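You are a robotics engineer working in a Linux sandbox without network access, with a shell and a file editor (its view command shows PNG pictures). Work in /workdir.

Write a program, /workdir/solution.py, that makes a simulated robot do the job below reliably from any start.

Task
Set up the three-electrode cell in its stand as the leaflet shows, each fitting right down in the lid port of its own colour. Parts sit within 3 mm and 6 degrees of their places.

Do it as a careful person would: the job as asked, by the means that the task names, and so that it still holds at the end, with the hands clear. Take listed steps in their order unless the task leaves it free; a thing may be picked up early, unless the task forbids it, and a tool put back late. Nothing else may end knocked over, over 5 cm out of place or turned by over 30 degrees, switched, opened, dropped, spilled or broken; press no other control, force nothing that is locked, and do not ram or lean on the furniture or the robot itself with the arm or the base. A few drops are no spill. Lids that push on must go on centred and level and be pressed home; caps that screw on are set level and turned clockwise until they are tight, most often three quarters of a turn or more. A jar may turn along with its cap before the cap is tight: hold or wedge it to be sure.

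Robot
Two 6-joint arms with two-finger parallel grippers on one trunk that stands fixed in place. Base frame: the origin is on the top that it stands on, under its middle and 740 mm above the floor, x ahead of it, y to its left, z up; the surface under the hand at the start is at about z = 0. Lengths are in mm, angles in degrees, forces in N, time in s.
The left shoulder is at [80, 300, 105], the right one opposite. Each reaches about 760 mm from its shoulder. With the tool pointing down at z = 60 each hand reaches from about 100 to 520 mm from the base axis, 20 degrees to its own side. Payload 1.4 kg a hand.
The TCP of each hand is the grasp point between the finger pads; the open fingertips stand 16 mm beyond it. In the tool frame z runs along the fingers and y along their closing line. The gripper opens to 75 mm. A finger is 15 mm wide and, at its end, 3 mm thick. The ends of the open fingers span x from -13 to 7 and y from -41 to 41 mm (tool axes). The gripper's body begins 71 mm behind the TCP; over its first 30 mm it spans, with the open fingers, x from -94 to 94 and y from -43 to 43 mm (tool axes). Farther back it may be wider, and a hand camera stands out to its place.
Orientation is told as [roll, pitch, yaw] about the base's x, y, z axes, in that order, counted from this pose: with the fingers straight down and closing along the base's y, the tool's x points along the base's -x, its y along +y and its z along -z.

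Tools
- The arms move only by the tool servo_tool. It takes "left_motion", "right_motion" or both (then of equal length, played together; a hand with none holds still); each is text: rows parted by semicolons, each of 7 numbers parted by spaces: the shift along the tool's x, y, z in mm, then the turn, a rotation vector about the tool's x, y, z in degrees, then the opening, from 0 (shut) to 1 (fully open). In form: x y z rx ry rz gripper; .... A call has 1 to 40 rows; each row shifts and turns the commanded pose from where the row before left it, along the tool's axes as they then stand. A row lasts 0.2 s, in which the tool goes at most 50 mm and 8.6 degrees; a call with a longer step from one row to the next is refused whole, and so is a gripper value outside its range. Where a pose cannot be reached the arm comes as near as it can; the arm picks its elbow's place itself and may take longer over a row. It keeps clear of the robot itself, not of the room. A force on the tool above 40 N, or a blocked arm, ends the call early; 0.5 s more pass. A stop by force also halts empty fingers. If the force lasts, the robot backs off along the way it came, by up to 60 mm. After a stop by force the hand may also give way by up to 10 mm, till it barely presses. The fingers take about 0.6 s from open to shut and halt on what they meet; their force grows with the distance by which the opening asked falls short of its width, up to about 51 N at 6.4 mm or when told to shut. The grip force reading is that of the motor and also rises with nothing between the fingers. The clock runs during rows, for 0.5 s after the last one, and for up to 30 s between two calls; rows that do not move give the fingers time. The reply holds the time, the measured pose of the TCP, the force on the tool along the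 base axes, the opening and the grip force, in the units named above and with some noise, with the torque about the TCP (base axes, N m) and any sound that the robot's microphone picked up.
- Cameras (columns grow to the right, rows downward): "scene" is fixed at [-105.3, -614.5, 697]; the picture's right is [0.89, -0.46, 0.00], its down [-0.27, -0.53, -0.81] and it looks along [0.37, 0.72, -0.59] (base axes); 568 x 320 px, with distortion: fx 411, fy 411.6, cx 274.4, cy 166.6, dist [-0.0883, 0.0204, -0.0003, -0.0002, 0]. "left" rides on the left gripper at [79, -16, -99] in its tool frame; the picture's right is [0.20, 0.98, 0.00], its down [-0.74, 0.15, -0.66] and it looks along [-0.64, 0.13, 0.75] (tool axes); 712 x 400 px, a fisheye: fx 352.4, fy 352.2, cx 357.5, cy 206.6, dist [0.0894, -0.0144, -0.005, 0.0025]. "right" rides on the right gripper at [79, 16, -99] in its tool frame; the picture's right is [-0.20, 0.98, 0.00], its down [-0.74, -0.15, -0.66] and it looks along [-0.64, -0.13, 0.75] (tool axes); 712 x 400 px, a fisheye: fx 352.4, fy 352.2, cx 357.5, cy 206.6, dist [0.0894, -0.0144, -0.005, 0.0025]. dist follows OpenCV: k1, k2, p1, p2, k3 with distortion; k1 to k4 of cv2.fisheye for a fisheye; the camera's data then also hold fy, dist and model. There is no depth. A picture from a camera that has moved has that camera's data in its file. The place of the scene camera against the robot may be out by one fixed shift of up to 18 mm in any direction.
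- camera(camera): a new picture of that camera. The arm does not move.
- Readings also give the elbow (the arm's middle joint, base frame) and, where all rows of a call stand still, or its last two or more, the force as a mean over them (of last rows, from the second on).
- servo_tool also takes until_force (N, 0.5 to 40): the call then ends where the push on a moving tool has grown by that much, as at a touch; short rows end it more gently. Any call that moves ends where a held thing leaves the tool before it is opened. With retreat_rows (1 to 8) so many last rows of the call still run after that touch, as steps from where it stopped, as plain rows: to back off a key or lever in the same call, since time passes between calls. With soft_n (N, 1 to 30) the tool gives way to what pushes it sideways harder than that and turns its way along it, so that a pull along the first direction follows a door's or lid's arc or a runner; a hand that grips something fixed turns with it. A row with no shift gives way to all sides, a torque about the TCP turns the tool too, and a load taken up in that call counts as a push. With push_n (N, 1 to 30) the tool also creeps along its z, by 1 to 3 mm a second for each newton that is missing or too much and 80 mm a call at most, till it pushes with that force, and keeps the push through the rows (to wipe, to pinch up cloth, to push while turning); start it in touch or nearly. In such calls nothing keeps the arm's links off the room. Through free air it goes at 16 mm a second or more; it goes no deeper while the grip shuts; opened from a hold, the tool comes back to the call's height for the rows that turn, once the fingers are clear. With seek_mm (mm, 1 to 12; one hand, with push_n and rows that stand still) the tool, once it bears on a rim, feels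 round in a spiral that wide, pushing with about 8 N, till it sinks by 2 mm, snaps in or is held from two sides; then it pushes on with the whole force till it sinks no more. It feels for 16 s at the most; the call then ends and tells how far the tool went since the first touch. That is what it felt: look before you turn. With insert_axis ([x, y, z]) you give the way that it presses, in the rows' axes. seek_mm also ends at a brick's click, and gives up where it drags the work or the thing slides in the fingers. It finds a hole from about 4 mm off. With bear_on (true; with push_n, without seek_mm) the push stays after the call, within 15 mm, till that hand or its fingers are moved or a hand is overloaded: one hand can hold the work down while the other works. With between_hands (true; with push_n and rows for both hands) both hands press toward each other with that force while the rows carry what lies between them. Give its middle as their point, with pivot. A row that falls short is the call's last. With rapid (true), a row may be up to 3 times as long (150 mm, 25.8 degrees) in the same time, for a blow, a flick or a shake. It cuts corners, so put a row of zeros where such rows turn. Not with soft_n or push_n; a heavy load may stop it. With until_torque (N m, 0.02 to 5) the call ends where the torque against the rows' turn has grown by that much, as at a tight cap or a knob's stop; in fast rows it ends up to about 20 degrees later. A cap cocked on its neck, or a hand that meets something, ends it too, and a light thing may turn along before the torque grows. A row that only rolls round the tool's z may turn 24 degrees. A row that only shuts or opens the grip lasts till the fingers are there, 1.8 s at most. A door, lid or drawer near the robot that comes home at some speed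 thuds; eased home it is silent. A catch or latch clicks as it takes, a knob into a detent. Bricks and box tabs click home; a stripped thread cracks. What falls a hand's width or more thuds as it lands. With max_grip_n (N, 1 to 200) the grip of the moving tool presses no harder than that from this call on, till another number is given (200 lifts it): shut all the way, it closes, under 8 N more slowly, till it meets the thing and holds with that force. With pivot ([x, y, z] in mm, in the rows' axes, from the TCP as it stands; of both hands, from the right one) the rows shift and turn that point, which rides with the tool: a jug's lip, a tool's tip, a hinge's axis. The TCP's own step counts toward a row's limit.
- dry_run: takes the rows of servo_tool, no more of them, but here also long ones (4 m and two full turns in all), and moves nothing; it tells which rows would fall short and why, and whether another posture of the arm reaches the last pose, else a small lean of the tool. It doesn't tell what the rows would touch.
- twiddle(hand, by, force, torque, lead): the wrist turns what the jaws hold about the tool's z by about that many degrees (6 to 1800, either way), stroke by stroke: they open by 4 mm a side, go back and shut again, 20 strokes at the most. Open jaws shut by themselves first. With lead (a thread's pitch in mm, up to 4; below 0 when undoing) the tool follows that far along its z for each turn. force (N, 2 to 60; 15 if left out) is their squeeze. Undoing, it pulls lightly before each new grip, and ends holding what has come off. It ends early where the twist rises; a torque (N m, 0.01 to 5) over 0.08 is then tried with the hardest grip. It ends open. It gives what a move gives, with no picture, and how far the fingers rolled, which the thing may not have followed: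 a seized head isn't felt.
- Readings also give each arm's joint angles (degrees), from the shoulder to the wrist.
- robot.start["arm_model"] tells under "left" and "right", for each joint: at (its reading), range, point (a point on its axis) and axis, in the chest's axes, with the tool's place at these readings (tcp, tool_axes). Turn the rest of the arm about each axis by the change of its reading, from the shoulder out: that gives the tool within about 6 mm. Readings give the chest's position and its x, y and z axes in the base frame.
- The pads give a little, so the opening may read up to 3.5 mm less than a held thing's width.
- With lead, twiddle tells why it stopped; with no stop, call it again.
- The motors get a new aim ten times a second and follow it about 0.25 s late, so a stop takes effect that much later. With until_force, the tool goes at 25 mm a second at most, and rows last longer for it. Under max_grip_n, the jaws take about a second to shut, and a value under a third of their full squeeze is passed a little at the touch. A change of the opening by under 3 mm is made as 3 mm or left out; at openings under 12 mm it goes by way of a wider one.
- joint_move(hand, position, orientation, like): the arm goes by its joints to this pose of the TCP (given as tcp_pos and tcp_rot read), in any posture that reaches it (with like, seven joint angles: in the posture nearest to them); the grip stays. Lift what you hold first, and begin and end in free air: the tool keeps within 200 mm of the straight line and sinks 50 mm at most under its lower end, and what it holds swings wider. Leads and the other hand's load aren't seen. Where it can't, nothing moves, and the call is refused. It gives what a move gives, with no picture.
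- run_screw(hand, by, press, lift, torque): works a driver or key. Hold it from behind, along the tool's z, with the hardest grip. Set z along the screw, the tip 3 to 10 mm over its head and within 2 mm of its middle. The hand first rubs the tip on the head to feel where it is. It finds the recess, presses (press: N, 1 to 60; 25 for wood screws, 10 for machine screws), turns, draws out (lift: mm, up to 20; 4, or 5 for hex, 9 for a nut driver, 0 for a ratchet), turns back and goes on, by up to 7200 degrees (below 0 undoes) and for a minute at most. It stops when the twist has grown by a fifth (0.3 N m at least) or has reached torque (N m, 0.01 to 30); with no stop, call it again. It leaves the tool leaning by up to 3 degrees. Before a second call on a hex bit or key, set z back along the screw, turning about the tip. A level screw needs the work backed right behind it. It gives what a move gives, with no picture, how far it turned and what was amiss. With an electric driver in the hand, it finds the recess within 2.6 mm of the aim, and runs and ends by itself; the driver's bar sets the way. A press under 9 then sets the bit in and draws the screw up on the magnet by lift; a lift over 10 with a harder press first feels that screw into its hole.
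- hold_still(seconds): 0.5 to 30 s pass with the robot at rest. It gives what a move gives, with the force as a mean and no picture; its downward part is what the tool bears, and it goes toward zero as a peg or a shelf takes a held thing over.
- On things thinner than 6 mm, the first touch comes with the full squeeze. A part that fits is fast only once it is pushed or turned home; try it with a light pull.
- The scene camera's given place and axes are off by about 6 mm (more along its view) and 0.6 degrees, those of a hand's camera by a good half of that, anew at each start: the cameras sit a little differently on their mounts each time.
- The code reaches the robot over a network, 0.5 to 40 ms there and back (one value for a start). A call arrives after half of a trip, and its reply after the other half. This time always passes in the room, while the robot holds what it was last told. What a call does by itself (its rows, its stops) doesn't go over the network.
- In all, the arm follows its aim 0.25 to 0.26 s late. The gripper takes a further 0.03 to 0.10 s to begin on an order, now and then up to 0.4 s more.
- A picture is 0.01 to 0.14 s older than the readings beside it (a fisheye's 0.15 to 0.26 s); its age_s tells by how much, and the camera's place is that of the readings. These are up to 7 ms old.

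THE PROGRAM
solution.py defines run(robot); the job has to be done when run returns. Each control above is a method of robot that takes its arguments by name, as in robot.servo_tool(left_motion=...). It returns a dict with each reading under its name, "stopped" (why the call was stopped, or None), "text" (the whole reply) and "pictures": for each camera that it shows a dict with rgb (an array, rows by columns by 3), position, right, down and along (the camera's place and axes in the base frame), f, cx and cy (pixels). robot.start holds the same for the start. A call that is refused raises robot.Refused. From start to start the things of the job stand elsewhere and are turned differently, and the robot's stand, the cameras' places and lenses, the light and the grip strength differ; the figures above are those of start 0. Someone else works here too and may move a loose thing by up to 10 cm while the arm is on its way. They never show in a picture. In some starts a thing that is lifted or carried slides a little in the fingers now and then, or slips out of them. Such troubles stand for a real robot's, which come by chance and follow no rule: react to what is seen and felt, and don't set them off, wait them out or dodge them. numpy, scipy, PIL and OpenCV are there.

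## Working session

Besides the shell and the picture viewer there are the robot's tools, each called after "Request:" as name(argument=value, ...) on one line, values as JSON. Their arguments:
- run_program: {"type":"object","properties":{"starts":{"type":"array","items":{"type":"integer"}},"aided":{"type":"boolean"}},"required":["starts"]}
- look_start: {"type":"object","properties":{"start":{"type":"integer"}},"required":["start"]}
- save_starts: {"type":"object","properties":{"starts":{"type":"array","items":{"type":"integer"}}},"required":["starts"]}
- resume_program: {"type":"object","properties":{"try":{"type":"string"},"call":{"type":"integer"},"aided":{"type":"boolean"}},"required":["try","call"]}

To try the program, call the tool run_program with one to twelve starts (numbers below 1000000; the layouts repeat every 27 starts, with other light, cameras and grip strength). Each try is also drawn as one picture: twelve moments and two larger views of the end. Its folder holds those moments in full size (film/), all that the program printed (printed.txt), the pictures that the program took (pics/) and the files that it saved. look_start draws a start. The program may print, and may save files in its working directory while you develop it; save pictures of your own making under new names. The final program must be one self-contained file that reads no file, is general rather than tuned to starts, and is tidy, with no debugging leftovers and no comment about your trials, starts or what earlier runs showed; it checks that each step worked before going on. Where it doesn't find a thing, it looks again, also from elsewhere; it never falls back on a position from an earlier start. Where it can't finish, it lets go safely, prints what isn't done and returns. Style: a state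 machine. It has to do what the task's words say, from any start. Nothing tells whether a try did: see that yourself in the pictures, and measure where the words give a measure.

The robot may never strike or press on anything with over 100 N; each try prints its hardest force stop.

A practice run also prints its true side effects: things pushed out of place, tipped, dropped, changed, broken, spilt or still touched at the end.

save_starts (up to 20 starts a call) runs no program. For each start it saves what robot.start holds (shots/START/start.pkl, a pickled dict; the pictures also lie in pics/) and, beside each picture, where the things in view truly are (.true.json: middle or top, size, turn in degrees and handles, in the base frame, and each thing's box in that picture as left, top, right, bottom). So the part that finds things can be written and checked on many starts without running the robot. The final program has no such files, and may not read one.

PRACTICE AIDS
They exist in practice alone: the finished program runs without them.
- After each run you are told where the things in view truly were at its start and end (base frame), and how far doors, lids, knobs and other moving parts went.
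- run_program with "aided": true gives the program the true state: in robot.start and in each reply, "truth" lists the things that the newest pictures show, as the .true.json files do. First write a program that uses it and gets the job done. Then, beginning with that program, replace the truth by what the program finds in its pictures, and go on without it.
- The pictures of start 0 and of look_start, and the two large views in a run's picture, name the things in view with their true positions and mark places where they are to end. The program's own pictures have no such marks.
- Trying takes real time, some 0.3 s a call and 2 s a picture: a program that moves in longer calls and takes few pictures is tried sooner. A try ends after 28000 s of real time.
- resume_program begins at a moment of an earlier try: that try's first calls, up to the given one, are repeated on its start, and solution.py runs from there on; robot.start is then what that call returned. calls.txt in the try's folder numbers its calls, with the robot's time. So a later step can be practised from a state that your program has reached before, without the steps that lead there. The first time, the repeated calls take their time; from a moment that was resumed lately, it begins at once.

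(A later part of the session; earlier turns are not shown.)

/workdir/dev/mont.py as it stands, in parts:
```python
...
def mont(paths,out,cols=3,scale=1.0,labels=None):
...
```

```bash
cd /workdir; ls; ls dev runs shots; wc -l dev/*.py solution.py; cat dev/kin.py dev/base0.py dev/cam.py
```

```text
dev
pics
runs
shots
solution.py
start0
dev:
an1.py
base0.py
cal.py
cal2.py
cam.py
edge.py
fing.py
geo.py
geo2.py
kin.py
mont.py
tab.py

runs:
002_start1
004_start0
005_start0
006_start0
007_start0
008_start15
008_start18
008_start2

shots:
0
1
10
11
12
13
15
16
17
18
19
2
20
21
22
23
24
25
26
27
28
29
3
30
31
32
33
34
35
36
37
38
4
41
5
6
7
8
9
   18 dev/an1.py
   31 dev/base0.py
   25 dev/cal.py
    8 dev/cal2.py
   27 dev/cam.py
  121 dev/edge.py
   33 dev/fing.py
   34 dev/geo.py
   14 dev/geo2.py
   42 dev/kin.py
   17 dev/mont.py
   13 dev/tab.py
  106 solution.py
  489 total
import numpy as np, pickle
from scipy.spatial.transform import Rotation as Rot
R0=np.diag([-1.,1,-1])
def rpy2R(r): return Rot.from_euler('xyz',r,degrees=True).as_matrix()@R0
IDX=[0,1,3,4,5,6]
class Arm:
    def __init__(s,start,h):
        m=start['arm_model'][h]; c=np.array(start['chest position'])
        s.at=np.array(m['at'])[IDX]; s.rng=np.array(m['range'])[IDX]
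        s.pt=np.array(m['point'])[IDX]+c; s.ax=np.array(m['axis'])[IDX]; s.ax/=np.linalg.norm(s.ax,axis=1)[:,None]
        s.p0=np.array(m['tcp'])+c; s.R0=np.array(m['tool_axes']).T
    def fk(s,q,jac=False):
        R=np.eye(3); t=np.zeros(3); A=[];P=[]
        for i in range(6):
            A.append(R@s.ax[i]); P.append(R@s.pt[i]+t)
            Ri=Rot.from_rotvec(s.ax[i]*np.radians(q[i]-s.at[i])).as_matrix()
            t=t+R@(s.pt[i]-Ri@s.pt[i]); R=R@Ri
        p=R@s.p0+t; Rt=R@s.R0
        if jac:
            J=np.array([np.r_[np.cross(a,p-b),a] for a,b in zip(A,P)]).T
            return p,Rt,J,P
        return p,Rt
    def ik(s,p,R,q0=None,clip=False):
        q=(s.at if q0 is None else q0).copy()
        for k in range(100):
            pp,RR,J,_=s.fk(q,True)
            e=np.r_[p-pp,Rot.from_matrix(R@RR.T).as_rotvec()]
            if np.abs(e[:3]).max()<0.01 and np.abs(e[3:]).max()<1e-4: return q
            W=np.r_[1,1,1,200,200,200.]
            dq=np.degrees(np.linalg.solve((J*W[:,None]).T@(J*W[:,None])+10*np.eye(6),(J*W[:,None]).T@(e*W)))
            q+=dq*min(1,15/np.abs(dq).max())
        return None
    def margin(s,q): return -99 if q is None else min((q-s.rng[:,0]).min(),(s.rng[:,1]-q).min())
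if __name__=='__main__':
    d=pickle.load(open('shots/0/start.pkl','rb'))
    a=Arm(d,'left')
    print(a.fk(a.at), rpy2R(d['left_tcp_rot']))
    for tilt in (0,15,30,45,60,90):
        print('tilt',tilt)
        print('     ',' '.join('%4d'%r for r in range(75,700,50)))
        for z in (10,50,100,150,200,250,300,350,400):
            print('%4d '%z,' '.join('%4d'%a.margin(a.ik(np.array([60+r,300,z]),rpy2R([0,-tilt,0]))) for r in range(75,700,50)))
import numpy as np, pickle, time, os, sys
from scipy.spatial.transform import Rotation as Rot
R0=np.diag([-1.,1,-1])
def rpy2R(r): return Rot.from_euler('xyz',r,degrees=True).as_matrix()@R0
def R2rpy(R): return Rot.from_matrix(R@R0).as_euler('xyz',degrees=True)
class Hand:
    def __init__(s,robot,h,log):
        s.r=robot; s.h=h; s.last=robot.start; s.g=1.0; s.log=log
        s.cp,s.cR=s.pose()
    def pose(s): return np.array(s.last[s.h+'_tcp_pos']),rpy2R(s.last[s.h+'_tcp_rot'])
    def rows(s,p0,R0_,p,R,step=25,g=None):
        rv=Rot.from_matrix(R0_.T@R).as_rotvec()
        n=int(max(1,np.ceil(np.linalg.norm(p-p0)/step),np.ceil(np.degrees(np.linalg.norm(rv))/7)))
        rows=[]; Rc=R0_
        for i in range(n):
            rows.append(list(Rc.T@(p-p0)/n)+list(np.degrees(rv)/n)+[s.g if g is None else g])
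            Rc=Rc@Rot.from_rotvec(rv/n).as_matrix()
        return rows
    def send(s,rows,**kw):
        t=time.time()
        s.last=s.r.servo_tool(**{s.h+'_motion':';'.join(' '.join('%.3f'%v for v in r) for r in rows)},**kw)
        s.log.append(('servo',s.h,rows,kw,s.last))
        return s.last
    def go(s,p,R,step=25,**kw):
        p=np.array(p,float)
        rows=s.rows(s.cp,s.cR,p,R,step)
        s.send(rows,**kw); s.cp,s.cR=p,R
        a,b=s.pose()
        print(s.h,'cmd',p.round(1),R2rpy(R).round(1),'got',a,s.last[s.h+'_tcp_rot'],s.last['stopped'],s.last[s.h+'_contact_force'],s.last[s.h+'_joint angles'],list(s.last['pictures']),s.last['time'])
    def pic(s,cam=None):
        r=s.r.camera(camera=cam or s.h); s.log.append(('cam',cam or s.h,r)); return r
import numpy as np, cv2, json
from scipy.spatial.transform import Rotation as Rot
class View:
    def __init__(s,pic):
        s.rgb=np.asarray(pic['rgb']); s.f=np.array([pic['f'],pic.get('fy',pic['f'])]); s.c=np.array([pic['cx'],pic['cy']])
        s.k=np.array(pic['dist']); s.fish=pic['model']=='fisheye'
        R=np.array([pic['right'],pic['down'],pic['along']]).T
        u,_,vt=np.linalg.svd(R); s.R=u@vt; s.p=np.array(pic['position'],float)
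        s.h,s.w=s.rgb.shape[:2]
    def px(s,X):
        x,y,z=X[...,0],X[...,1],X[...,2]; k=s.k
        if s.fish:
            r=np.hypot(x,y)+1e-9; t=np.arctan2(r,z); t2=t*t
            g=t*(1+t2*(k[0]+t2*(k[1]+t2*(k[2]+t2*k[3]))))/r
            return np.stack([x*g,y*g],-1)*s.f+s.c
        z=np.maximum(z,1e-3); a,b=x/z,y/z; r2=np.minimum(a*a+b*b,2.0); g=1+r2*(k[0]+r2*(k[1]+r2*k[4]))
        return np.stack([a*g+2*k[2]*a*b+k[3]*(r2+2*a*a),b*g+k[2]*(r2+2*b*b)+2*k[3]*a*b],-1)*s.f+s.c
    def ray(s,uv):
        m=(np.asarray(uv,float)-s.c)/s.f; d=np.linalg.norm(m,axis=-1,keepdims=True)+1e-12; t=d.copy(); k=s.k
        for _ in range(12):
            t2=t*t
            t=d/(1+t2*(k[0]+t2*(k[1]+t2*(k[2]+t2*k[3])))) if s.fish else d/(1+t2*(k[0]+t2*(k[1]+t2*k[4])))
        if not s.fish: t=np.arctan(t)
        return np.concatenate([m/d*np.sin(t),np.cos(t)],-1)
    def proj(s,X): return s.px((np.asarray(X,float)-s.p)@s.R)
def load(path):
    d=json.load(open(path[:-4]+'.json')); d['rgb']=cv2.imread(path)[:,:,::-1].copy(); return View(d)
```

```bash
cd /workdir; cat dev/edge.py; cat dev/geo.py; cat solution.py | tail -80
```

```text
import sys,pickle; sys.path.insert(0,'dev')
from cam import *; from kin import rpy2R, Arm, IDX; from mont import mont
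np.set_printoptions(precision=2,suppress=True,linewidth=200)
def pose(p,R): M=np.eye(4); M[:3,:3]=R; M[:3,3]=p; return M
def upright(x,y,z,yaw): return pose([x,y,z],Rot.from_euler('z',yaw,degrees=True).as_matrix())
def inv(M): return np.linalg.inv(M)
def app(M,X): return X@M[:3,:3].T+M[:3,3]
def delta(d): return pose(d[:3],Rot.from_rotvec(d[3:]).as_matrix())
BP=0.0005
LUM=np.array([.33,.4,.27])
def circle(c,r,n,w,sign=1):
    a=np.arange(n)*2*np.pi/n; O=np.c_[np.cos(a),np.sin(a),0*a]
    return np.c_[np.array(c)+r*O,np.c_[-O[:,1],O[:,0],0*a],O*sign,np.tile(w,(n,1))]
def line(a,b,out,n,w):
    a=np.array(a,float);b=np.array(b,float); s=(np.arange(n)+.5)/n; t=(b-a)/np.linalg.norm(b-a)
    return np.c_[a+s[:,None]*(b-a),np.tile(np.r_[t,out,w],(n,1))]
def facing(E,eye): return ((eye-E[:,:3])*E[:,6:9]).sum(1)>0
def hid_cyl(P,eye,c,r,z0,z1):
    d=eye-P; dz=np.where(np.abs(d[:,2])<1e-6,1e-6,d[:,2])
    ta,tb=(z0-P[:,2])/dz,(z1-P[:,2])/dz
    lo,hi=np.maximum(np.minimum(ta,tb),0.002),np.minimum(np.maximum(ta,tb),1)
    o=P[:,:2]-c; t=np.clip(-(o*d[:,:2]).sum(1)/((d[:,:2]**2).sum(1)+1e-9),lo,np.maximum(hi,lo))
    return (hi>lo)&(np.linalg.norm(o+t[:,None]*d[:,:2],axis=1)<r)
GS=dict(h=15,R=36.8,R2=36.8,r=29.1,r2=29.1,H=35,sx=58,sy=43,sr=2.8,sh=16,ch=1.5,px=69.5,py=54.5,ph=15)
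def stand(eye,g=GS):
    Es=[]; keep=[]
    def add(E,k): Es.append(E); keep.append(k&np.ones(len(E),bool))
    E=circle([0,0,g['H']],g['R'],72,LUM); add(E,((eye-E[:,:3])*E[:,6:9]).sum(1)<-10)
    E=circle([0,0,g['h']],g['R2'],72,LUM); add(E,((eye-E[:,:3])*E[:,6:9]).sum(1)>10)
    def bore(P):
        d=eye-P; t=(g['H']-g['ch']-P[:,2])/d[:,2]; return np.linalg.norm(P[:,:2]+t[:,None]*d[:,:2],axis=1)
    E=circle([0,0,g['h']],g['r2'],72,LUM,-1); add(E,bore(E[:,:3])<g['r']-2)
    E=circle([0,0,g['H']-g['ch']],g['r'],72,LUM,-1); d=eye-E[:,:3]; t=(g['h']-E[:,2])/d[:,2]
    add(E,np.linalg.norm(E[:,:2]+t[:,None]*d[:,:2],axis=1)<g['r']-2)
    for sx,sy in ((1,1),(1,-1),(-1,1),(-1,-1)):
        E=circle([sx*g['sx'],sy*g['sy'],g['sh']],g['sr'],10,LUM); add(E,~hid_cyl(E[:,:3],eye,[0,0],g['R']+3,15,38))
    for o,a,b in (([1,0,0],[g['px'],-52],[g['px'],52]),([-1,0,0],[-g['px'],-52],[-g['px'],52]),([0,1,0],[-67,g['py']],[67,g['py']]),([0,-1,0],[-67,-g['py']],[67,-g['py']])):
        near=(eye-np.r_[a,0])@o>0; z=g['ph']
        E=line(a+[z],b+[z],o,24,-LUM); add(E,~hid_cyl(E[:,:3],eye,[0,0],g['R']+3,15,38)&(not near))
    return np.vstack(Es),np.concatenate(keep)
def finger_mask(v,Mtool,w):
    m=np.zeros((v.h,v.w),np.uint8)
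    sec=[(19,-8,6,4.5),(-8,-30,8,10),(-60,-70,15,30),(-75,-70,15,30)]
    for sg in (1,-1):
        for a,b in zip(sec,sec[1:]):
            P=np.array([[x,sg*(w/2+y),z] for z,x0,x1,t in (a,b) for x in (x0,x1) for y in (-1,t)])
            cv2.fillConvexPoly(m,cv2.convexHull(v.proj(app(Mtool,P)).astype(np.int32)),1)
    P=np.array([[x,y,-60] for x in (-70,15) for y in np.linspace(-70,70,8)]+[[15,y,-100] for y in (-70,70)])
    cv2.fillConvexPoly(m,cv2.convexHull(v.proj(app(Mtool,P)).astype(np.int32)),1)
    return cv2.dilate(m,np.ones((15,15),np.uint8))>0
def prep(v):
    v.img=cv2.GaussianBlur((255*(v.rgb/255.)**1.5).astype(np.float32),(0,0),0.6)
    if not hasattr(v,'mask'): v.mask=np.zeros((v.h,v.w),bool)
def geom(v,M,E):
    P=app(M,E[:,:3]); u=v.px(P); t=v.px(P+0.1*E[:,3:6]@M[:3,:3].T)-u; t/=np.linalg.norm(t,axis=1)[:,None]+1e-12
    n=np.c_[-t[:,1],t[:,0]]; o=v.px(P+0.1*E[:,6:9]@M[:3,:3].T)-u
    return u,n*np.sign((n*o).sum(1))[:,None],t
def measure(v,M,E,rng):
    u,n,t=geom(v,M,E); s=np.arange(-rng-1,rng+1.01,0.5)
    pr=0
    for k in (-1,0,1):
        q=(u[:,None]+s[None,:,None]*n[:,None]+k*t[:,None]).astype(np.float32)
        pr=pr+cv2.remap(v.img,q[...,0],q[...,1],cv2.INTER_CUBIC,borderMode=cv2.BORDER_REPLICATE)/3
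    g=pr[:,:-2]-pr[:,2:]; s=s[1:-1]; W=E[:,9:12]
    sc=np.where((np.abs(W).sum(1)>0)[:,None],(g*W[:,None]).sum(2),np.linalg.norm(g,axis=2)/1.7)
    pk=(sc[:,1:-1]>=sc[:,:-2])&(sc[:,1:-1]>=sc[:,2:])
    k=np.argmax(np.where(pk,sc[:,1:-1],0)*np.exp(-0.5*(s[1:-1]/(0.7*rng))**2),1)+1; i=np.arange(len(u))
    a,b,c=sc[i,k-1],sc[i,k],sc[i,k+1]; off=s[k]+0.25*(a-c)/np.minimum(a-2*b+c,-1e-6)
    ui=np.round(u).astype(int); ins=(ui[:,0]>2)&(ui[:,0]<v.w-3)&(ui[:,1]>2)&(ui[:,1]<v.h-3)
    ins[ins]&=~v.mask[ui[ins,1],ui[ins,0]]
    ok=ins&pk[i,k-1]&(b>2.0)
    return u+off[:,None]*n,n,ok,b,ins
def fit(v,M,model,ranges=(12,8,5,3,2,2),prior=(30,0.1)):
    M0=M; x=np.zeros(7); Pi=np.diag(np.r_[[prior[0]]*3,[prior[1]]*3,BP]**-2.)
    for rng in ranges:
        M=M0@delta(x[:6]); E,keep=model(inv(M)[:3,3]); idx=np.flatnonzero(keep); E=E[keep]
        m,n,ok,st,ins=measure(v,M,E,rng); E,m,n,st,idx=E[ok],m[ok],n[ok],st[ok],idx[ok]
        if len(E)<10: return None
        sg=np.sign(E[:,9:12].sum(1))
        f=lambda x:((v.px(app(M0@delta(x[:6]),E[:,:3]))-m)*n).sum(1)+x[6]*sg
        for it in range(4):
            r=f(x); J=np.array([(f(x+1e-4*e)-r)/1e-4 for e in np.eye(7)]).T
            w=1/(1+(r/(0.2*rng))**2)**2/0.3**2
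            H=J.T@(J*w[:,None]); x=x-np.linalg.solve(H+Pi,J.T@(w*r)+Pi@x)
    r=f(x); return dict(M=M0@delta(x[:6]),H=H,r=r,m=m,n=n,idx=idx,frac=(np.abs(r)<0.7).sum()/max(ins.sum(),1),b=x[6],sg=sg)
def draw(v,M,model,s=2,box=True):
    im=cv2.resize(v.rgb[:,:,::-1],None,fx=s,fy=s,interpolation=cv2.INTER_CUBIC)
    E,keep=model(inv(M)[:3,3]); u=v.px(app(M,E[keep,:3]))
    for p in u: cv2.circle(im,tuple(((p*s+(s-1)/2)*16).astype(int)),16,(0,0,255),-1,cv2.LINE_AA,4)
    return im[::-1,::-1].copy()
def views(run):
    start,log=pickle.load(open(f'runs/{run}/log.pkl','rb')); last=start; out=[]
    for e in log:
        if e[0]=='servo': last=e[4]
        elif e[1]!='scene':
            h=e[1]; v=View(e[2]['pictures'][h]); v.hand=h; v.last=last
            v.tool=pose(last[h+'_tcp_pos'],rpy2R(last[h+'_tcp_rot'])); v.q=np.array(last[h+'_joint angles'])[IDX]
            v.mask=finger_mask(v,v.tool,last[h+'_gripper_width']); prep(v); v.M=pose(v.p,v.R); out.append(v)
    return start,out
def coarse(v,M,model,span=60):
    E,keep=model(inv(M)[:3,3]); E=E[keep]; u,n,t=geom(v,M,E)
    L=np.log(cv2.GaussianBlur(v.img@LUM.astype(np.float32),(0,0),2.0)+20); gx,gy=cv2.Sobel(L,cv2.CV_32F,1,0),cv2.Sobel(L,cv2.CV_32F,0,1); gx[v.mask]=0; gy[v.mask]=0
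    sg=np.sign(E[:,9:12].sum(1)); best=(-1e9,)
    d=np.stack(np.meshgrid(np.arange(-span,span+1,2),np.arange(-span,span+1,2)),-1).reshape(-1,1,2); c=u.mean(0)
    for sc in (0.88,0.94,1,1.06,1.12):
        q=(c+(u-c)*sc+d).astype(np.float32)
        g=-(cv2.remap(gx,q[...,0],q[...,1],cv2.INTER_LINEAR)*n[:,0]+cv2.remap(gy,q[...,0],q[...,1],cv2.INTER_LINEAR)*n[:,1])*sg
        s=np.tanh(g*2).sum(1); k=s.argmax()
        if s[k]>best[0]: best=(s[k],d[k,0],sc)
    X=app(M,E[:,:3].mean(0)); M=M.copy(); M[:3,3]+=v.ray(v.px(X)+best[1])*np.linalg.norm(X)/best[2]-X
    return M
if __name__=='__main__':
  for run in sys.argv[1:]:
    start,vs=views(run); t={t['name']:t for t in start['truth']}['cell stand']; S=upright(*t['centre'][:2],0,t['yaw'])
    ims=[]; res=[]
    for v in vs:
        M=coarse(v,inv(v.M)@S,stand); F=fit(v,M,stand,(8,5,4,3,2,2))
        if F is None: print('none'); continue
        Ct=S@inv(F['M']); print(v.hand,'frac %.2f rms %.2f b %.2f'%(F['frac'],np.median(np.abs(F['r'])),F['b']),'dp',Ct[:3,3]-v.p,'dR',Rot.from_matrix(Ct[:3,:3]@v.R.T).as_rotvec(degrees=True),v.q)
        im=draw(v,F['M'],stand,1); im[v.mask[::-1,::-1]]//=2; ims.append(im); res.append(F)
    mont(ims[:16],'/tmp/m1.png',4,0.7); pickle.dump(res,open(f'/tmp/{run}.pkl','wb'))
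from edge import *
def refine(vs,Ms,model,g,keys,iters=4,ranges=(4,3,2,2),minfrac=0.6):
    g=dict(g)
    for it in range(iters):
        A=np.zeros((len(keys),)*2); b=np.zeros(len(keys)); rr=[]
        for i,v in enumerate(vs):
            F=fit(v,Ms[i],lambda e:model(e,g),ranges)
            if F is None or F['frac']<minfrac: continue
            M=Ms[i]=F['M']; eye=inv(M)[:3,3]
            def res(gg,d):
                E=model(eye,gg)[0][F['idx']]
                return ((v.px(app(M@delta(d[:6]),E[:,:3]))-F['m'])*F['n']).sum(1)+(F['b']+d[6])*F['sg']
            r=res(g,np.zeros(7)); w=1/(1+(r/0.5)**2)**2
            Jp=np.array([(res(g,1e-4*e)-r)/1e-4 for e in np.eye(7)]).T
            Jg=np.array([(res({**g,k:g[k]+1e-3},np.zeros(7))-r)/1e-3 for k in keys]).T
            Hi=np.linalg.inv(Jp.T@(Jp*w[:,None])+np.diag([1e-4]*6+[1e6])); Jr=Jg-Jp@Hi@(Jp.T@(Jg*w[:,None]))
            A+=Jr.T@(Jr*w[:,None]); b+=Jr.T@(w*r); rr.append(np.median(np.abs(r)))
        d=-np.linalg.solve(A+0.1*np.eye(len(keys)),b)
        for k,x in zip(keys,d): g[k]+=x
        print(len(rr),'%.3f'%np.mean(rr),{k:round(float(g[k]),2) for k in keys})
    return g
if __name__=='__main__':
    vs=[];Ms=[]
    for run in ('008_start2','008_start18','008_start15'):
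        start,vv=views(run); t={t['name']:t for t in start['truth']}['cell stand']; S=upright(*t['centre'][:2],0,t['yaw'])
        for v in vv:
            F=fit(v,coarse(v,inv(v.M)@S,stand),stand,(8,5,4,3,2,2))
            if F: vs.append(v); Ms.append(F['M'])
    g=refine(vs,Ms,stand,GS,['h','R','r','sx','sy','sr','sh','ch'],8)
    ims=[]
    for i in range(0,len(vs),9):
        im=draw(vs[i],Ms[i],lambda e:stand(e,g),3); c=(np.array([712,400])-vs[i].px(Ms[i][:3,3]))*3
        ims.append(cv2.getRectSubPix(im,(650,600),tuple(c.astype(float)-[0,50])))
    mont(ims[:9],'/tmp/m1.png',3)
        s.send(rows,**kw); s.cp,s.cR=p,R
        a,b=s.pose()
        print(s.h,'cmd',p.round(1),R2rpy(R).round(1),'got',a,s.last[s.h+'_tcp_rot'],s.last['stopped'],s.last[s.h+'_contact_force'],s.last[s.h+'_joint angles'],list(s.last['pictures']),s.last['time'])
    def pic(s,cam=None):
        r=s.r.camera(camera=cam or s.h); s.log.append(('cam',cam or s.h,r)); return r
IDX=[0,1,3,4,5,6]
class Arm:
    def __init__(s,start,h):
        m=start['arm_model'][h]; c=np.array(start['chest position'])
        s.at=np.array(m['at'])[IDX]; s.rng=np.array(m['range'])[IDX]
        s.pt=np.array(m['point'])[IDX]+c; s.ax=np.array(m['axis'])[IDX]; s.ax/=np.linalg.norm(s.ax,axis=1)[:,None]
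        s.p0=np.array(m['tcp'])+c; s.R0=np.array(m['tool_axes']).T
    def fk(s,q,jac=False):
        R=np.eye(3); t=np.zeros(3); A=[];P=[]
        for i in range(6):
            A.append(R@s.ax[i]); P.append(R@s.pt[i]+t)
            Ri=Rot.from_rotvec(s.ax[i]*np.radians(q[i]-s.at[i])).as_matrix()
            t=t+R@(s.pt[i]-Ri@s.pt[i]); R=R@Ri
        p=R@s.p0+t; Rt=R@s.R0
        if jac:
            J=np.array([np.r_[np.cross(a,p-b),a] for a,b in zip(A,P)]).T
            return p,Rt,J,P
        return p,Rt
    def ik(s,p,R,q0=None,clip=False):
        q=(s.at if q0 is None else q0).copy()
        for k in range(100):
            pp,RR,J,_=s.fk(q,True)
            e=np.r_[p-pp,Rot.from_matrix(R@RR.T).as_rotvec()]
            if np.abs(e[:3]).max()<0.01 and np.abs(e[3:]).max()<1e-4: return q
            W=np.r_[1,1,1,200,200,200.]
            dq=np.degrees(np.linalg.solve((J*W[:,None]).T@(J*W[:,None])+10*np.eye(6),(J*W[:,None]).T@(e*W)))
            q+=dq*min(1,15/np.abs(dq).max())
        return None
    def margin(s,q): return -99 if q is None else min((q-s.rng[:,0]).min(),(s.rng[:,1]-q).min())
def look(h,cam,target,down=14,side=0):
    d=np.array(target,float)-cam; yaw=np.degrees(np.arctan2(d[1],d[0]))+(-11.5 if h=='left' else 11.5)+side
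    tilt=49.5+np.degrees(np.arctan2(d[2],np.hypot(d[0],d[1])))+down
    R=rpy2R([0,-tilt,yaw]); off=np.array([79,-16 if h=='left' else 16,-99.])
    return np.array(cam)-R@off,R
def run(robot):
    log=[]; rng=np.random.default_rng(1)
    T={t['name']:t for t in robot.start['truth']}
    S=np.array(T['cell stand']['centre'])
    H={h:Hand(robot,h,log) for h in ('left','right')}
    A={h:Arm(robot.start,h) for h in H}
    for h in H:
        b=A[h].pt[0]; p=H[h].cp; az=np.arctan2(p[1]-b[1],p[0]-b[0])
        H[h].g=0
        H[h].go([b[0]+300*np.cos(az),b[1]+300*np.sin(az),215],rpy2R([0,-20,np.degrees(az)]))
        H[h].go([b[0]+200*np.cos(az),b[1]+200*np.sin(az),215],rpy2R([0,-20,np.degrees(az)]))
    w='left' if S[1]>0 else 'right'; o='right' if S[1]>0 else 'left'
    def qgo(h,q,qa):
        hd=H[h]; n=int(max(1,np.abs(q-qa).max()/4))+1; rows=[]
        for k in range(1,n+1):
            p,Rm=A[h].fk(qa+(q-qa)*k/n); rows+=hd.rows(hd.cp,hd.cR,p,Rm,45); hd.cp,hd.cR=p,Rm
        rows+=[[0,0,0,0,0,0,0]]*3
        for i in range(0,len(rows),40): hd.send(rows[i:i+40])
    for h,n in ((w,22),(o,8)):
        a=A[h]; qn=a.ik(H[h].cp,H[h].cR); done=0
        for it in range(100000):
            if done>=n: break
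            d=rng.uniform(120,330); el=np.radians(rng.uniform(20,70)); az=rng.uniform(-np.pi,np.pi)
            cam=S+d*np.array([np.cos(el)*np.cos(az),np.cos(el)*np.sin(az),np.sin(el)])
            p,R=look(h,cam,S,rng.uniform(0,12),rng.uniform(-25,25))
            R=R@Rot.from_rotvec([0,0,rng.uniform(-25,25)],degrees=True).as_matrix()
            r=np.hypot(*(p-a.pt[0])[:2]); rc=np.hypot(*(cam-a.pt[0])[:2])
            near=np.linalg.norm(p[:2]-S[:2])<90
            if p[2]<(95 if near and h==w else 195) or p[0]>350 or p[0]<120 or cam[0]>340 or cam[0]<120 or r<130 or rc<110: continue
            if cam[2]<(140 if near and h==w else 210): continue
            if h==o and abs(p[1]-A[w].pt[0][1])<150: continue
            q=a.ik(p,R,qn)
            if a.margin(q)<4: continue
            qgo(h,q,qn); qn=q; H[h].pic(); done+=1
            if h==w and done%7==0:
                for sg in (1,-1):
                    qgo(h,q+3*sg,q); qgo(h,q,q+3*sg); H[h].pic()
        if h==w:
            q=a.ik(a.pt[0]*[1,1,0]+[100,200*np.sign(S[1]),215],rpy2R([0,-20,63*np.sign(S[1])]),qn); qgo(h,q,qn)
    H[h].pic('scene')
    pickle.dump((robot.start,log),open('log.pkl','wb'))
```

View /workdir/start0/pics/000_scene.png

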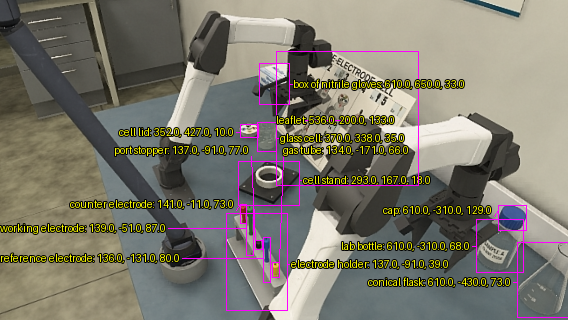

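```bash
cd /workdir; ls runs/005_start0/pics/*.png runs/004_start0/pics/*.png; cat dev/mont.py; cat dev/tab.py; python3 - <<'E'
import sys; sys.path.insert(0,'dev')
import glob,cv2
from mont import mont
fs=sorted(glob.glob('runs/005_start0/pics/*.png'))
ims=[cv2.imread(f)[::-1,::-1].copy() for f in fs if 'scene' not in f]
print(len(ims))
mont(ims[2:11],'/tmp/m1.png',3,0.9)
mont(ims[11:20],'/tmp/m2.png',3,0.9)
E
```

```text
runs/004_start0/pics/000_left.png
runs/004_start0/pics/000_right.png
runs/004_start0/pics/000_scene.png
runs/004_start0/pics/003_left.png
runs/004_start0/pics/005_left.png
runs/004_start0/pics/007_left.png
runs/004_start0/pics/010_left.png
runs/004_start0/pics/012_left.png
runs/004_start0/pics/014_left.png
runs/004_start0/pics/016_left.png
runs/004_start0/pics/019_left.png
runs/004_start0/pics/021_left.png
runs/004_start0/pics/023_right.png
runs/004_start0/pics/026_right.png
runs/004_start0/pics/028_right.png
runs/005_start0/pics/000_left.png
runs/005_start0/pics/000_right.png
runs/005_start0/pics/000_scene.png
runs/005_start0/pics/002_left.png
runs/005_start0/pics/004_left.png
runs/005_start0/pics/006_left.png
runs/005_start0/pics/008_left.png
runs/005_start0/pics/011_left.png
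runs/005_start0/pics/013_left.png
runs/005_start0/pics/015_left.png
runs/005_start0/pics/017_left.png
runs/005_start0/pics/020_left.png
runs/005_start0/pics/022_left.png
runs/005_start0/pics/024_left.png
runs/005_start0/pics/026_left.png
runs/005_start0/pics/029_left.png
runs/005_start0/pics/031_left.png
runs/005_start0/pics/033_left.png
runs/005_start0/pics/035_left.png
runs/005_start0/pics/038_left.png
runs/005_start0/pics/040_left.png
runs/005_start0/pics/042_left.png
runs/005_start0/pics/044_left.png
runs/005_start0/pics/046_left.png
runs/005_start0/pics/049_left.png
runs/005_start0/pics/051_left.png
import sys,cv2,numpy as np
def mont(paths,out,cols=3,scale=1.0,labels=None):
    ims=[]
    for i,p in enumerate(paths):
        im=cv2.imread(p) if isinstance(p,str) else p.copy()
        if scale!=1: im=cv2.resize(im,None,fx=scale,fy=scale,interpolation=cv2.INTER_CUBIC if scale>1 else cv2.INTER_AREA)
        lab=labels[i] if labels else (p[-34:] if isinstance(p,str) else str(i))
        cv2.putText(im,lab,(3,14),cv2.FONT_HERSHEY_SIMPLEX,0.45,(0,255,255),1)
        ims.append(im)
    h=max(i.shape[0] for i in ims); w=max(i.shape[1] for i in ims)
    rows=(len(ims)+cols-1)//cols
    M=np.zeros((rows*h,cols*w,3),np.uint8)
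    for i,im in enumerate(ims):
        M[i//cols*h:i//cols*h+im.shape[0],i%cols*w:i%cols*w+im.shape[1]]=im
    cv2.imwrite(out,M)
if __name__=='__main__':
    mont(sys.argv[4:],sys.argv[1],int(sys.argv[2]),float(sys.argv[3]))
import json,glob,pickle,os,numpy as np
ss=sorted(int(s) for s in os.listdir('shots'))
for s in ss:
    if not os.path.exists(f'shots/{s}/start.pkl'): continue
    T={}
    for c in ('scene','left','right'):
        for t in json.load(open(f'shots/{s}/pics/000_{c}.true.json'))['things']: T[t['name']]=t
    d=pickle.load(open(f'shots/{s}/start.pkl','rb'))
    def f(n):
        t=T.get(n)
        return '%s(%d,%d,%d;%d)'%(n.split()[-1][:5] if n.split()[-1]!='electrode' else n[:4],*t['centre'],t['yaw']) if t else n+'?'
    print(s,' '.join(f(n) for n in ['cell stand','glass cell','cell lid','electrode holder','leaflet']), 'cam',d['pictures']['scene']['position'].round(),d['pictures']['scene']['rgb'].shape, 'L',np.round(d['left_tcp_pos']),'R',np.round(d['right_tcp_pos']))
    print('    ',' '.join(f(n) for n in T if n not in ['cell stand','glass cell','cell lid','electrode holder','leaflet']))
25
```

View /tmp/m1.png

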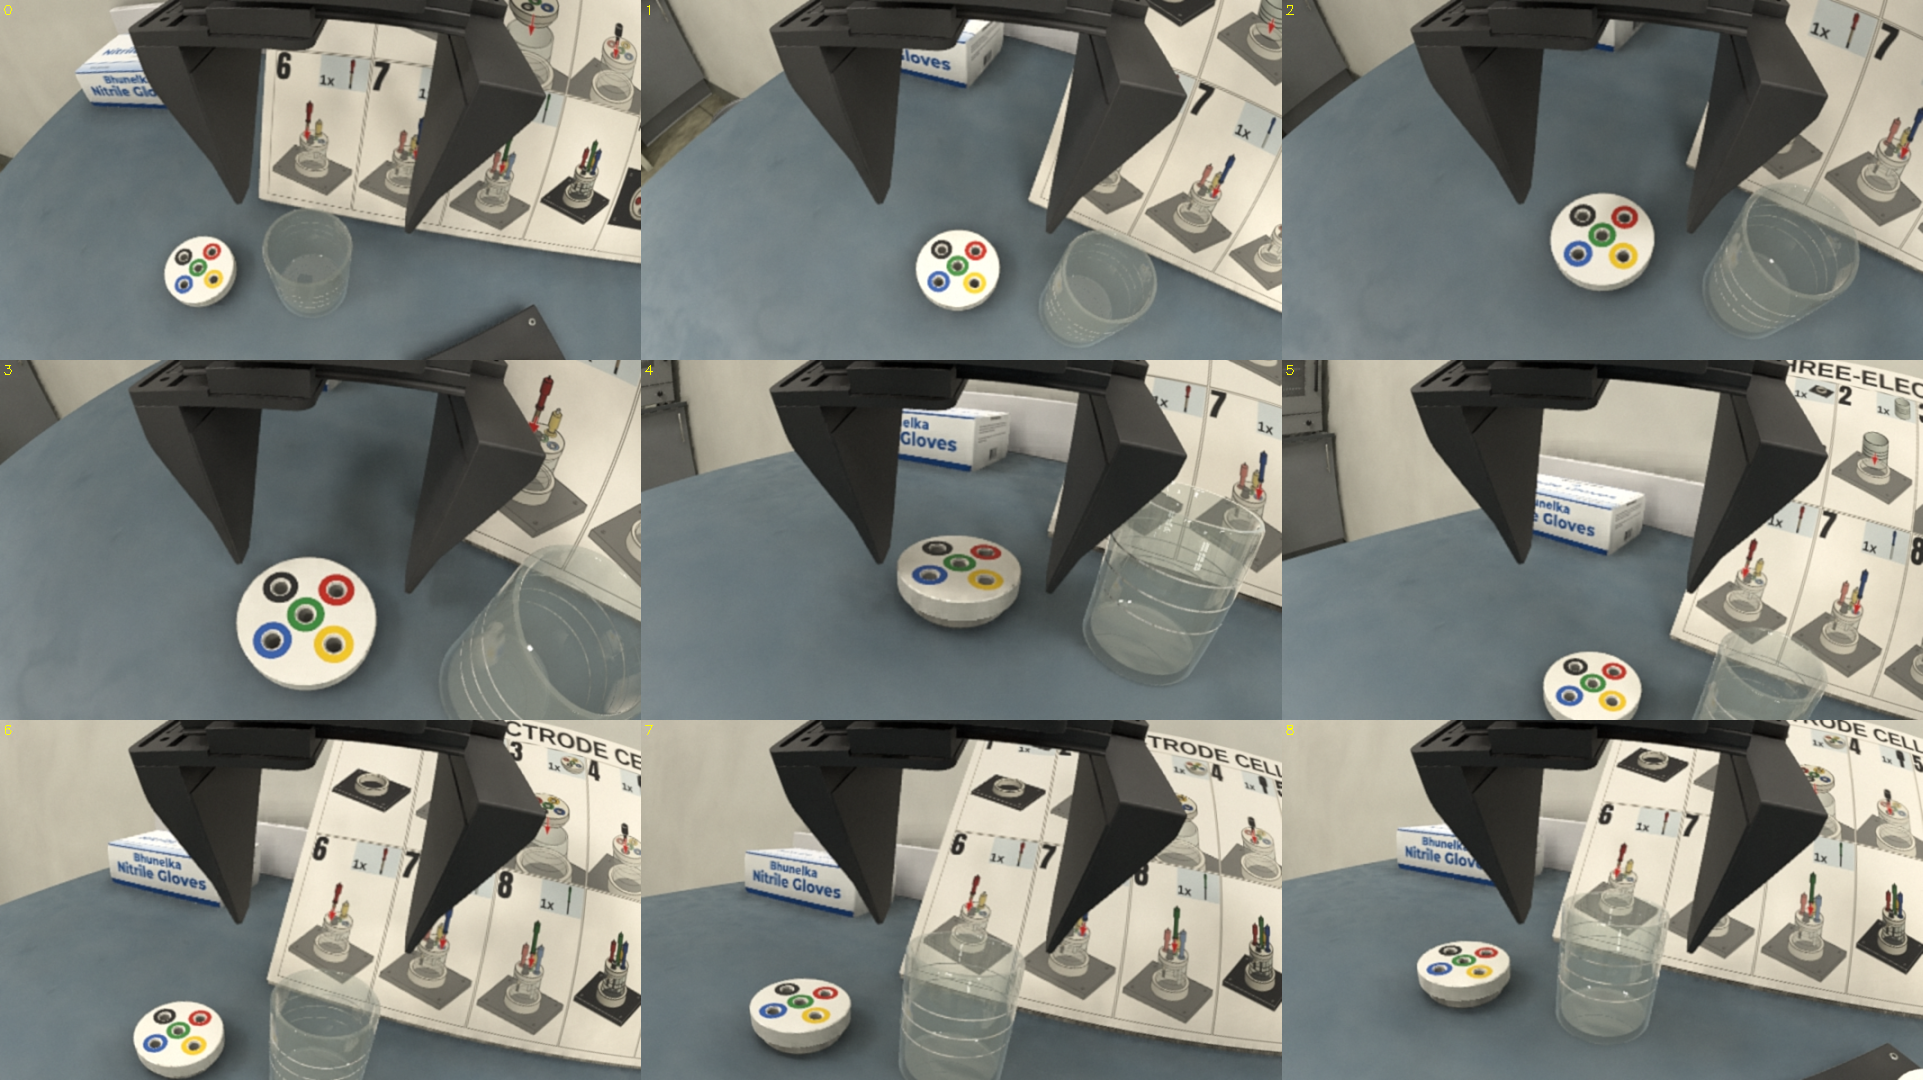

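```bash
cd /workdir; python3 - <<'E'
import sys; sys.path.insert(0,'dev')
import glob,cv2
from mont import mont
fs=sorted(glob.glob('runs/005_start0/pics/*.png'))
ims=[cv2.imread(f)[::-1,::-1].copy() for f in fs if 'scene' not in f]
mont(ims[16:25],'/tmp/m2.png',3,0.9)
E
python3 dev/tab.py | grep -v '^    ' | head -28
```

```text
0 stand(293,167,18;-149) cell(370,338,35;109) lid(352,427,10;163) holde(137,-91,39;-93) leafl(536,200,133;-90) cam [-105. -614.  697.] (320, 568, 3) L [397. 294. 115.] R [ 398. -295.  122.]
1 stand(353,225,18;118) cell(501,261,35;-131) lid(511,386,10;138) holde(217,51,39;-152) leafl(614,62,133;-149) cam [ 358.  665. 1290.] (320, 568, 3) L [398. 294. 115.] R [ 388. -220.  122.]
2 stand(230,159,18;130) cell(234,329,35;-68) lid(366,405,10;-14) holde(143,-88,39;-71) leafl(560,115,133;-96) cam [-306. -326.  804.] (320, 568, 3) L [397. 294. 115.] R [ 398. -295.  122.]
3 stand(285,345,18;163) cell(410,265,35;-128) lid(456,440,10;-57) holde(159,166,39;-142) leafl(563,140,133;-131) cam [ -92.  507. 1320.] (320, 568, 3) L [398. 294. 114.] R [ 388. -219.  122.]
4 stand(331,-220,18;-84) cell(291,-36,35;-31) lid(175,-35,10;12) holde(247,-461,39;-72) leaflet? cam [-255.  420. 1216.] (320, 568, 3) L [396. 294. 114.] R [ 184. -626.  125.]
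5 stand(263,-325,18;22) cell(367,-134,35;5) cell lid? holde(244,-572,39;-111) leafl(573,-243,133;-79) cam [-211. -955.  670.] (320, 568, 3) L [398. 295. 115.] R [ 398. -296.  122.]
6 stand(303,-306,18;170) cell(159,-112,35;-131) lid(333,-32,10;141) holde(242,-563,39;-128) leafl(533,-415,133;-99) cam [-315. -812.  637.] (320, 568, 3) L [398. 294. 115.] R [ 398. -294.  122.]
7 stand(248,-237,18;152) cell(204,-101,35;-117) lid(490,-58,10;36) holde(263,-487,39;-122) leaflet? cam [-161.  184.  958.] (320, 568, 3) L [398. 295. 114.] R [ 186. -628.  124.]
8 stand(253,-212,18;144) cell(413,-270,35;-48) lid(170,-62,10;-178) holde(181,-468,39;-91) leafl(587,-379,133;-93) cam [-364. -963.  978.] (320, 568, 3) L [398. 295. 115.] R [ 399. -295.  122.]
9 stand(236,209,18;-27) cell(171,343,35;77) lid(195,533,10;35) holde(186,-30,39;-59) leafl(601,108,133;-110) cam [ -48. 1154. 1018.] (320, 568, 3) L [398. 295. 114.] R [ 398. -295.  122.]
10 stand(298,-299,18;19) cell(177,-153,35;-120) lid(266,-27,10;-1) holde(245,-514,39;-69) leafl(572,-410,133;-71) cam [   47. -1187.  1032.] (320, 568, 3) L [398. 294. 114.] R [ 397. -295.  122.]
11 stand(371,-222,18;97) cell(224,-214,35;-133) lid(197,-14,10;-136) holde(263,-506,39;-100) leaflet? cam [ 12. 341. 926.] (320, 568, 3) L [399. 294. 122.] R [ 185. -629.  123.]
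12 stand(284,-316,18;19) cell(280,-172,35;152) lid(178,-59,10;-80) holde(292,-552,39;-73) leaflet? cam [-183.  778.  945.] (320, 568, 3) L [397. 295. 119.] R [ 157. -539.  123.]
13 stand(134,118,18;85) cell(261,232,35;68) lid(353,397,10;-122) holde(257,-119,39;-111) leafl(580,96,133;-108) cam [-280. -228.  819.] (320, 568, 3) L [397. 294. 106.] R [ 398. -295.  122.]
15 stand(201,155,18;81) cell(296,309,35;119) lid(273,414,10;169) holde(174,-115,39;-77) leafl(518,206,133;-83) cam [ -47. -467.  816.] (320, 568, 3) L [397. 294. 131.] R [ 397. -294.  122.]
16 stand(250,-317,18;-114) cell(339,-178,35;-12) lid(355,-17,10;-53) holde(209,-545,39;-104) leafl(541,-189,133;-89) cam [-307.  452. 1238.] (320, 568, 3) L [398. 295. 115.] R [ 398. -295.  122.]
17 stand(225,-234,18;-57) cell(202,-50,35;-111) lid(313,-67,10;-12) holde(291,-459,39;-90) leafl(467,-371,133;-92) cam [-474.  627.  945.] (320, 568, 3) L [398. 295. 117.] R [ 162. -539.  126.]
18 stand(234,-291,18;174) cell(341,-166,35;-8) lid(229,-108,10;123) holde(251,-538,39;-111) leafl(569,-203,133;-72) cam [   42. -1042.   680.] (320, 568, 3) L [397. 294. 115.] R [ 398. -294.  122.]
19 stand(281,-223,18;19) cell(277,-79,35;-11) lid(419,-3,10;-120) holde(299,-462,39;-64) leaflet? cam [-321.  396.  649.] (320, 568, 3) L [397. 295. 114.] R [ 188. -628.  121.]
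20 stand(256,186,18;-44) cell(346,370,35;-42) lid(201,390,10;143) holde(276,-178,39;-54) leafl(565,210,133;-94) cam [-122.  371. 1317.] (320, 568, 3) L [397. 294. 112.] R [ 398. -295.  122.]
21 stand(318,-294,18;117) cell(385,-94,35;-13) lid(133,-101,10;72) holde(247,-561,39;-109) leafl(569,-224,133;-91) cam [-186.  284.  941.] (320, 568, 3) L [398. 294. 112.] R [ 398. -295.  122.]
22 stand(313,234,18;-145) cell(554,248,35;-27) lid(499,337,10;105) holde(339,81,39;-130) leafl(564,20,133;-137) cam [-335.   39.  653.] (320, 568, 3) L [398. 294. 115.] R [ 388. -220.  122.]
23 stand(250,-259,18;-103) cell(356,-127,35;70) lid(290,-25,10;177) holde(146,-490,39;-86) leafl(516,-312,133;-90) cam [-220.  691. 1099.] (320, 568, 3) L [398. 295. 114.] R [ 398. -294.  122.]
24 stand(282,-346,18;-1) cell(301,-160,35;-149) lid(207,-38,10;-40) holde(247,-574,39;-117) leafl(535,-224,133;-91) cam [-362.  438. 1201.] (320, 568, 3) L [398. 294. 118.] R [ 398. -294.  125.]
25 stand(259,-272,18;-8) cell(315,-137,35;-44) lid(53,-116,10;-51) holde(199,-487,39;-122) leafl(540,-270,133;-78) cam [-402.  368. 1251.] (320, 568, 3) L [398. 294. 114.] R [ 398. -295.  122.]
26 stand(333,274,18;-62) cell(483,372,35;-45) lid(433,492,10;56) holde(183,79,39;-132) leafl(648,110,133;-120) cam [507. 825. 765.] (320, 568, 3) L [398. 294. 112.] R [ 388. -219.  121.]
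27 stand(293,167,18;-149) cell(370,338,35;109) lid(352,427,10;163) holde(137,-91,39;-93) leafl(536,200,133;-90) cam [ -82. -608.  716.] (320, 568, 3) L [397. 294. 115.] R [ 398. -295.  122.]
28 stand(353,225,18;118) cell(501,261,35;-131) lid(511,386,10;138) holde(217,51,39;-152) leafl(614,62,133;-149) cam [-429.   96.  429.] (320, 568, 3) L [398. 294. 115.] R [ 388. -220.  122.]
```

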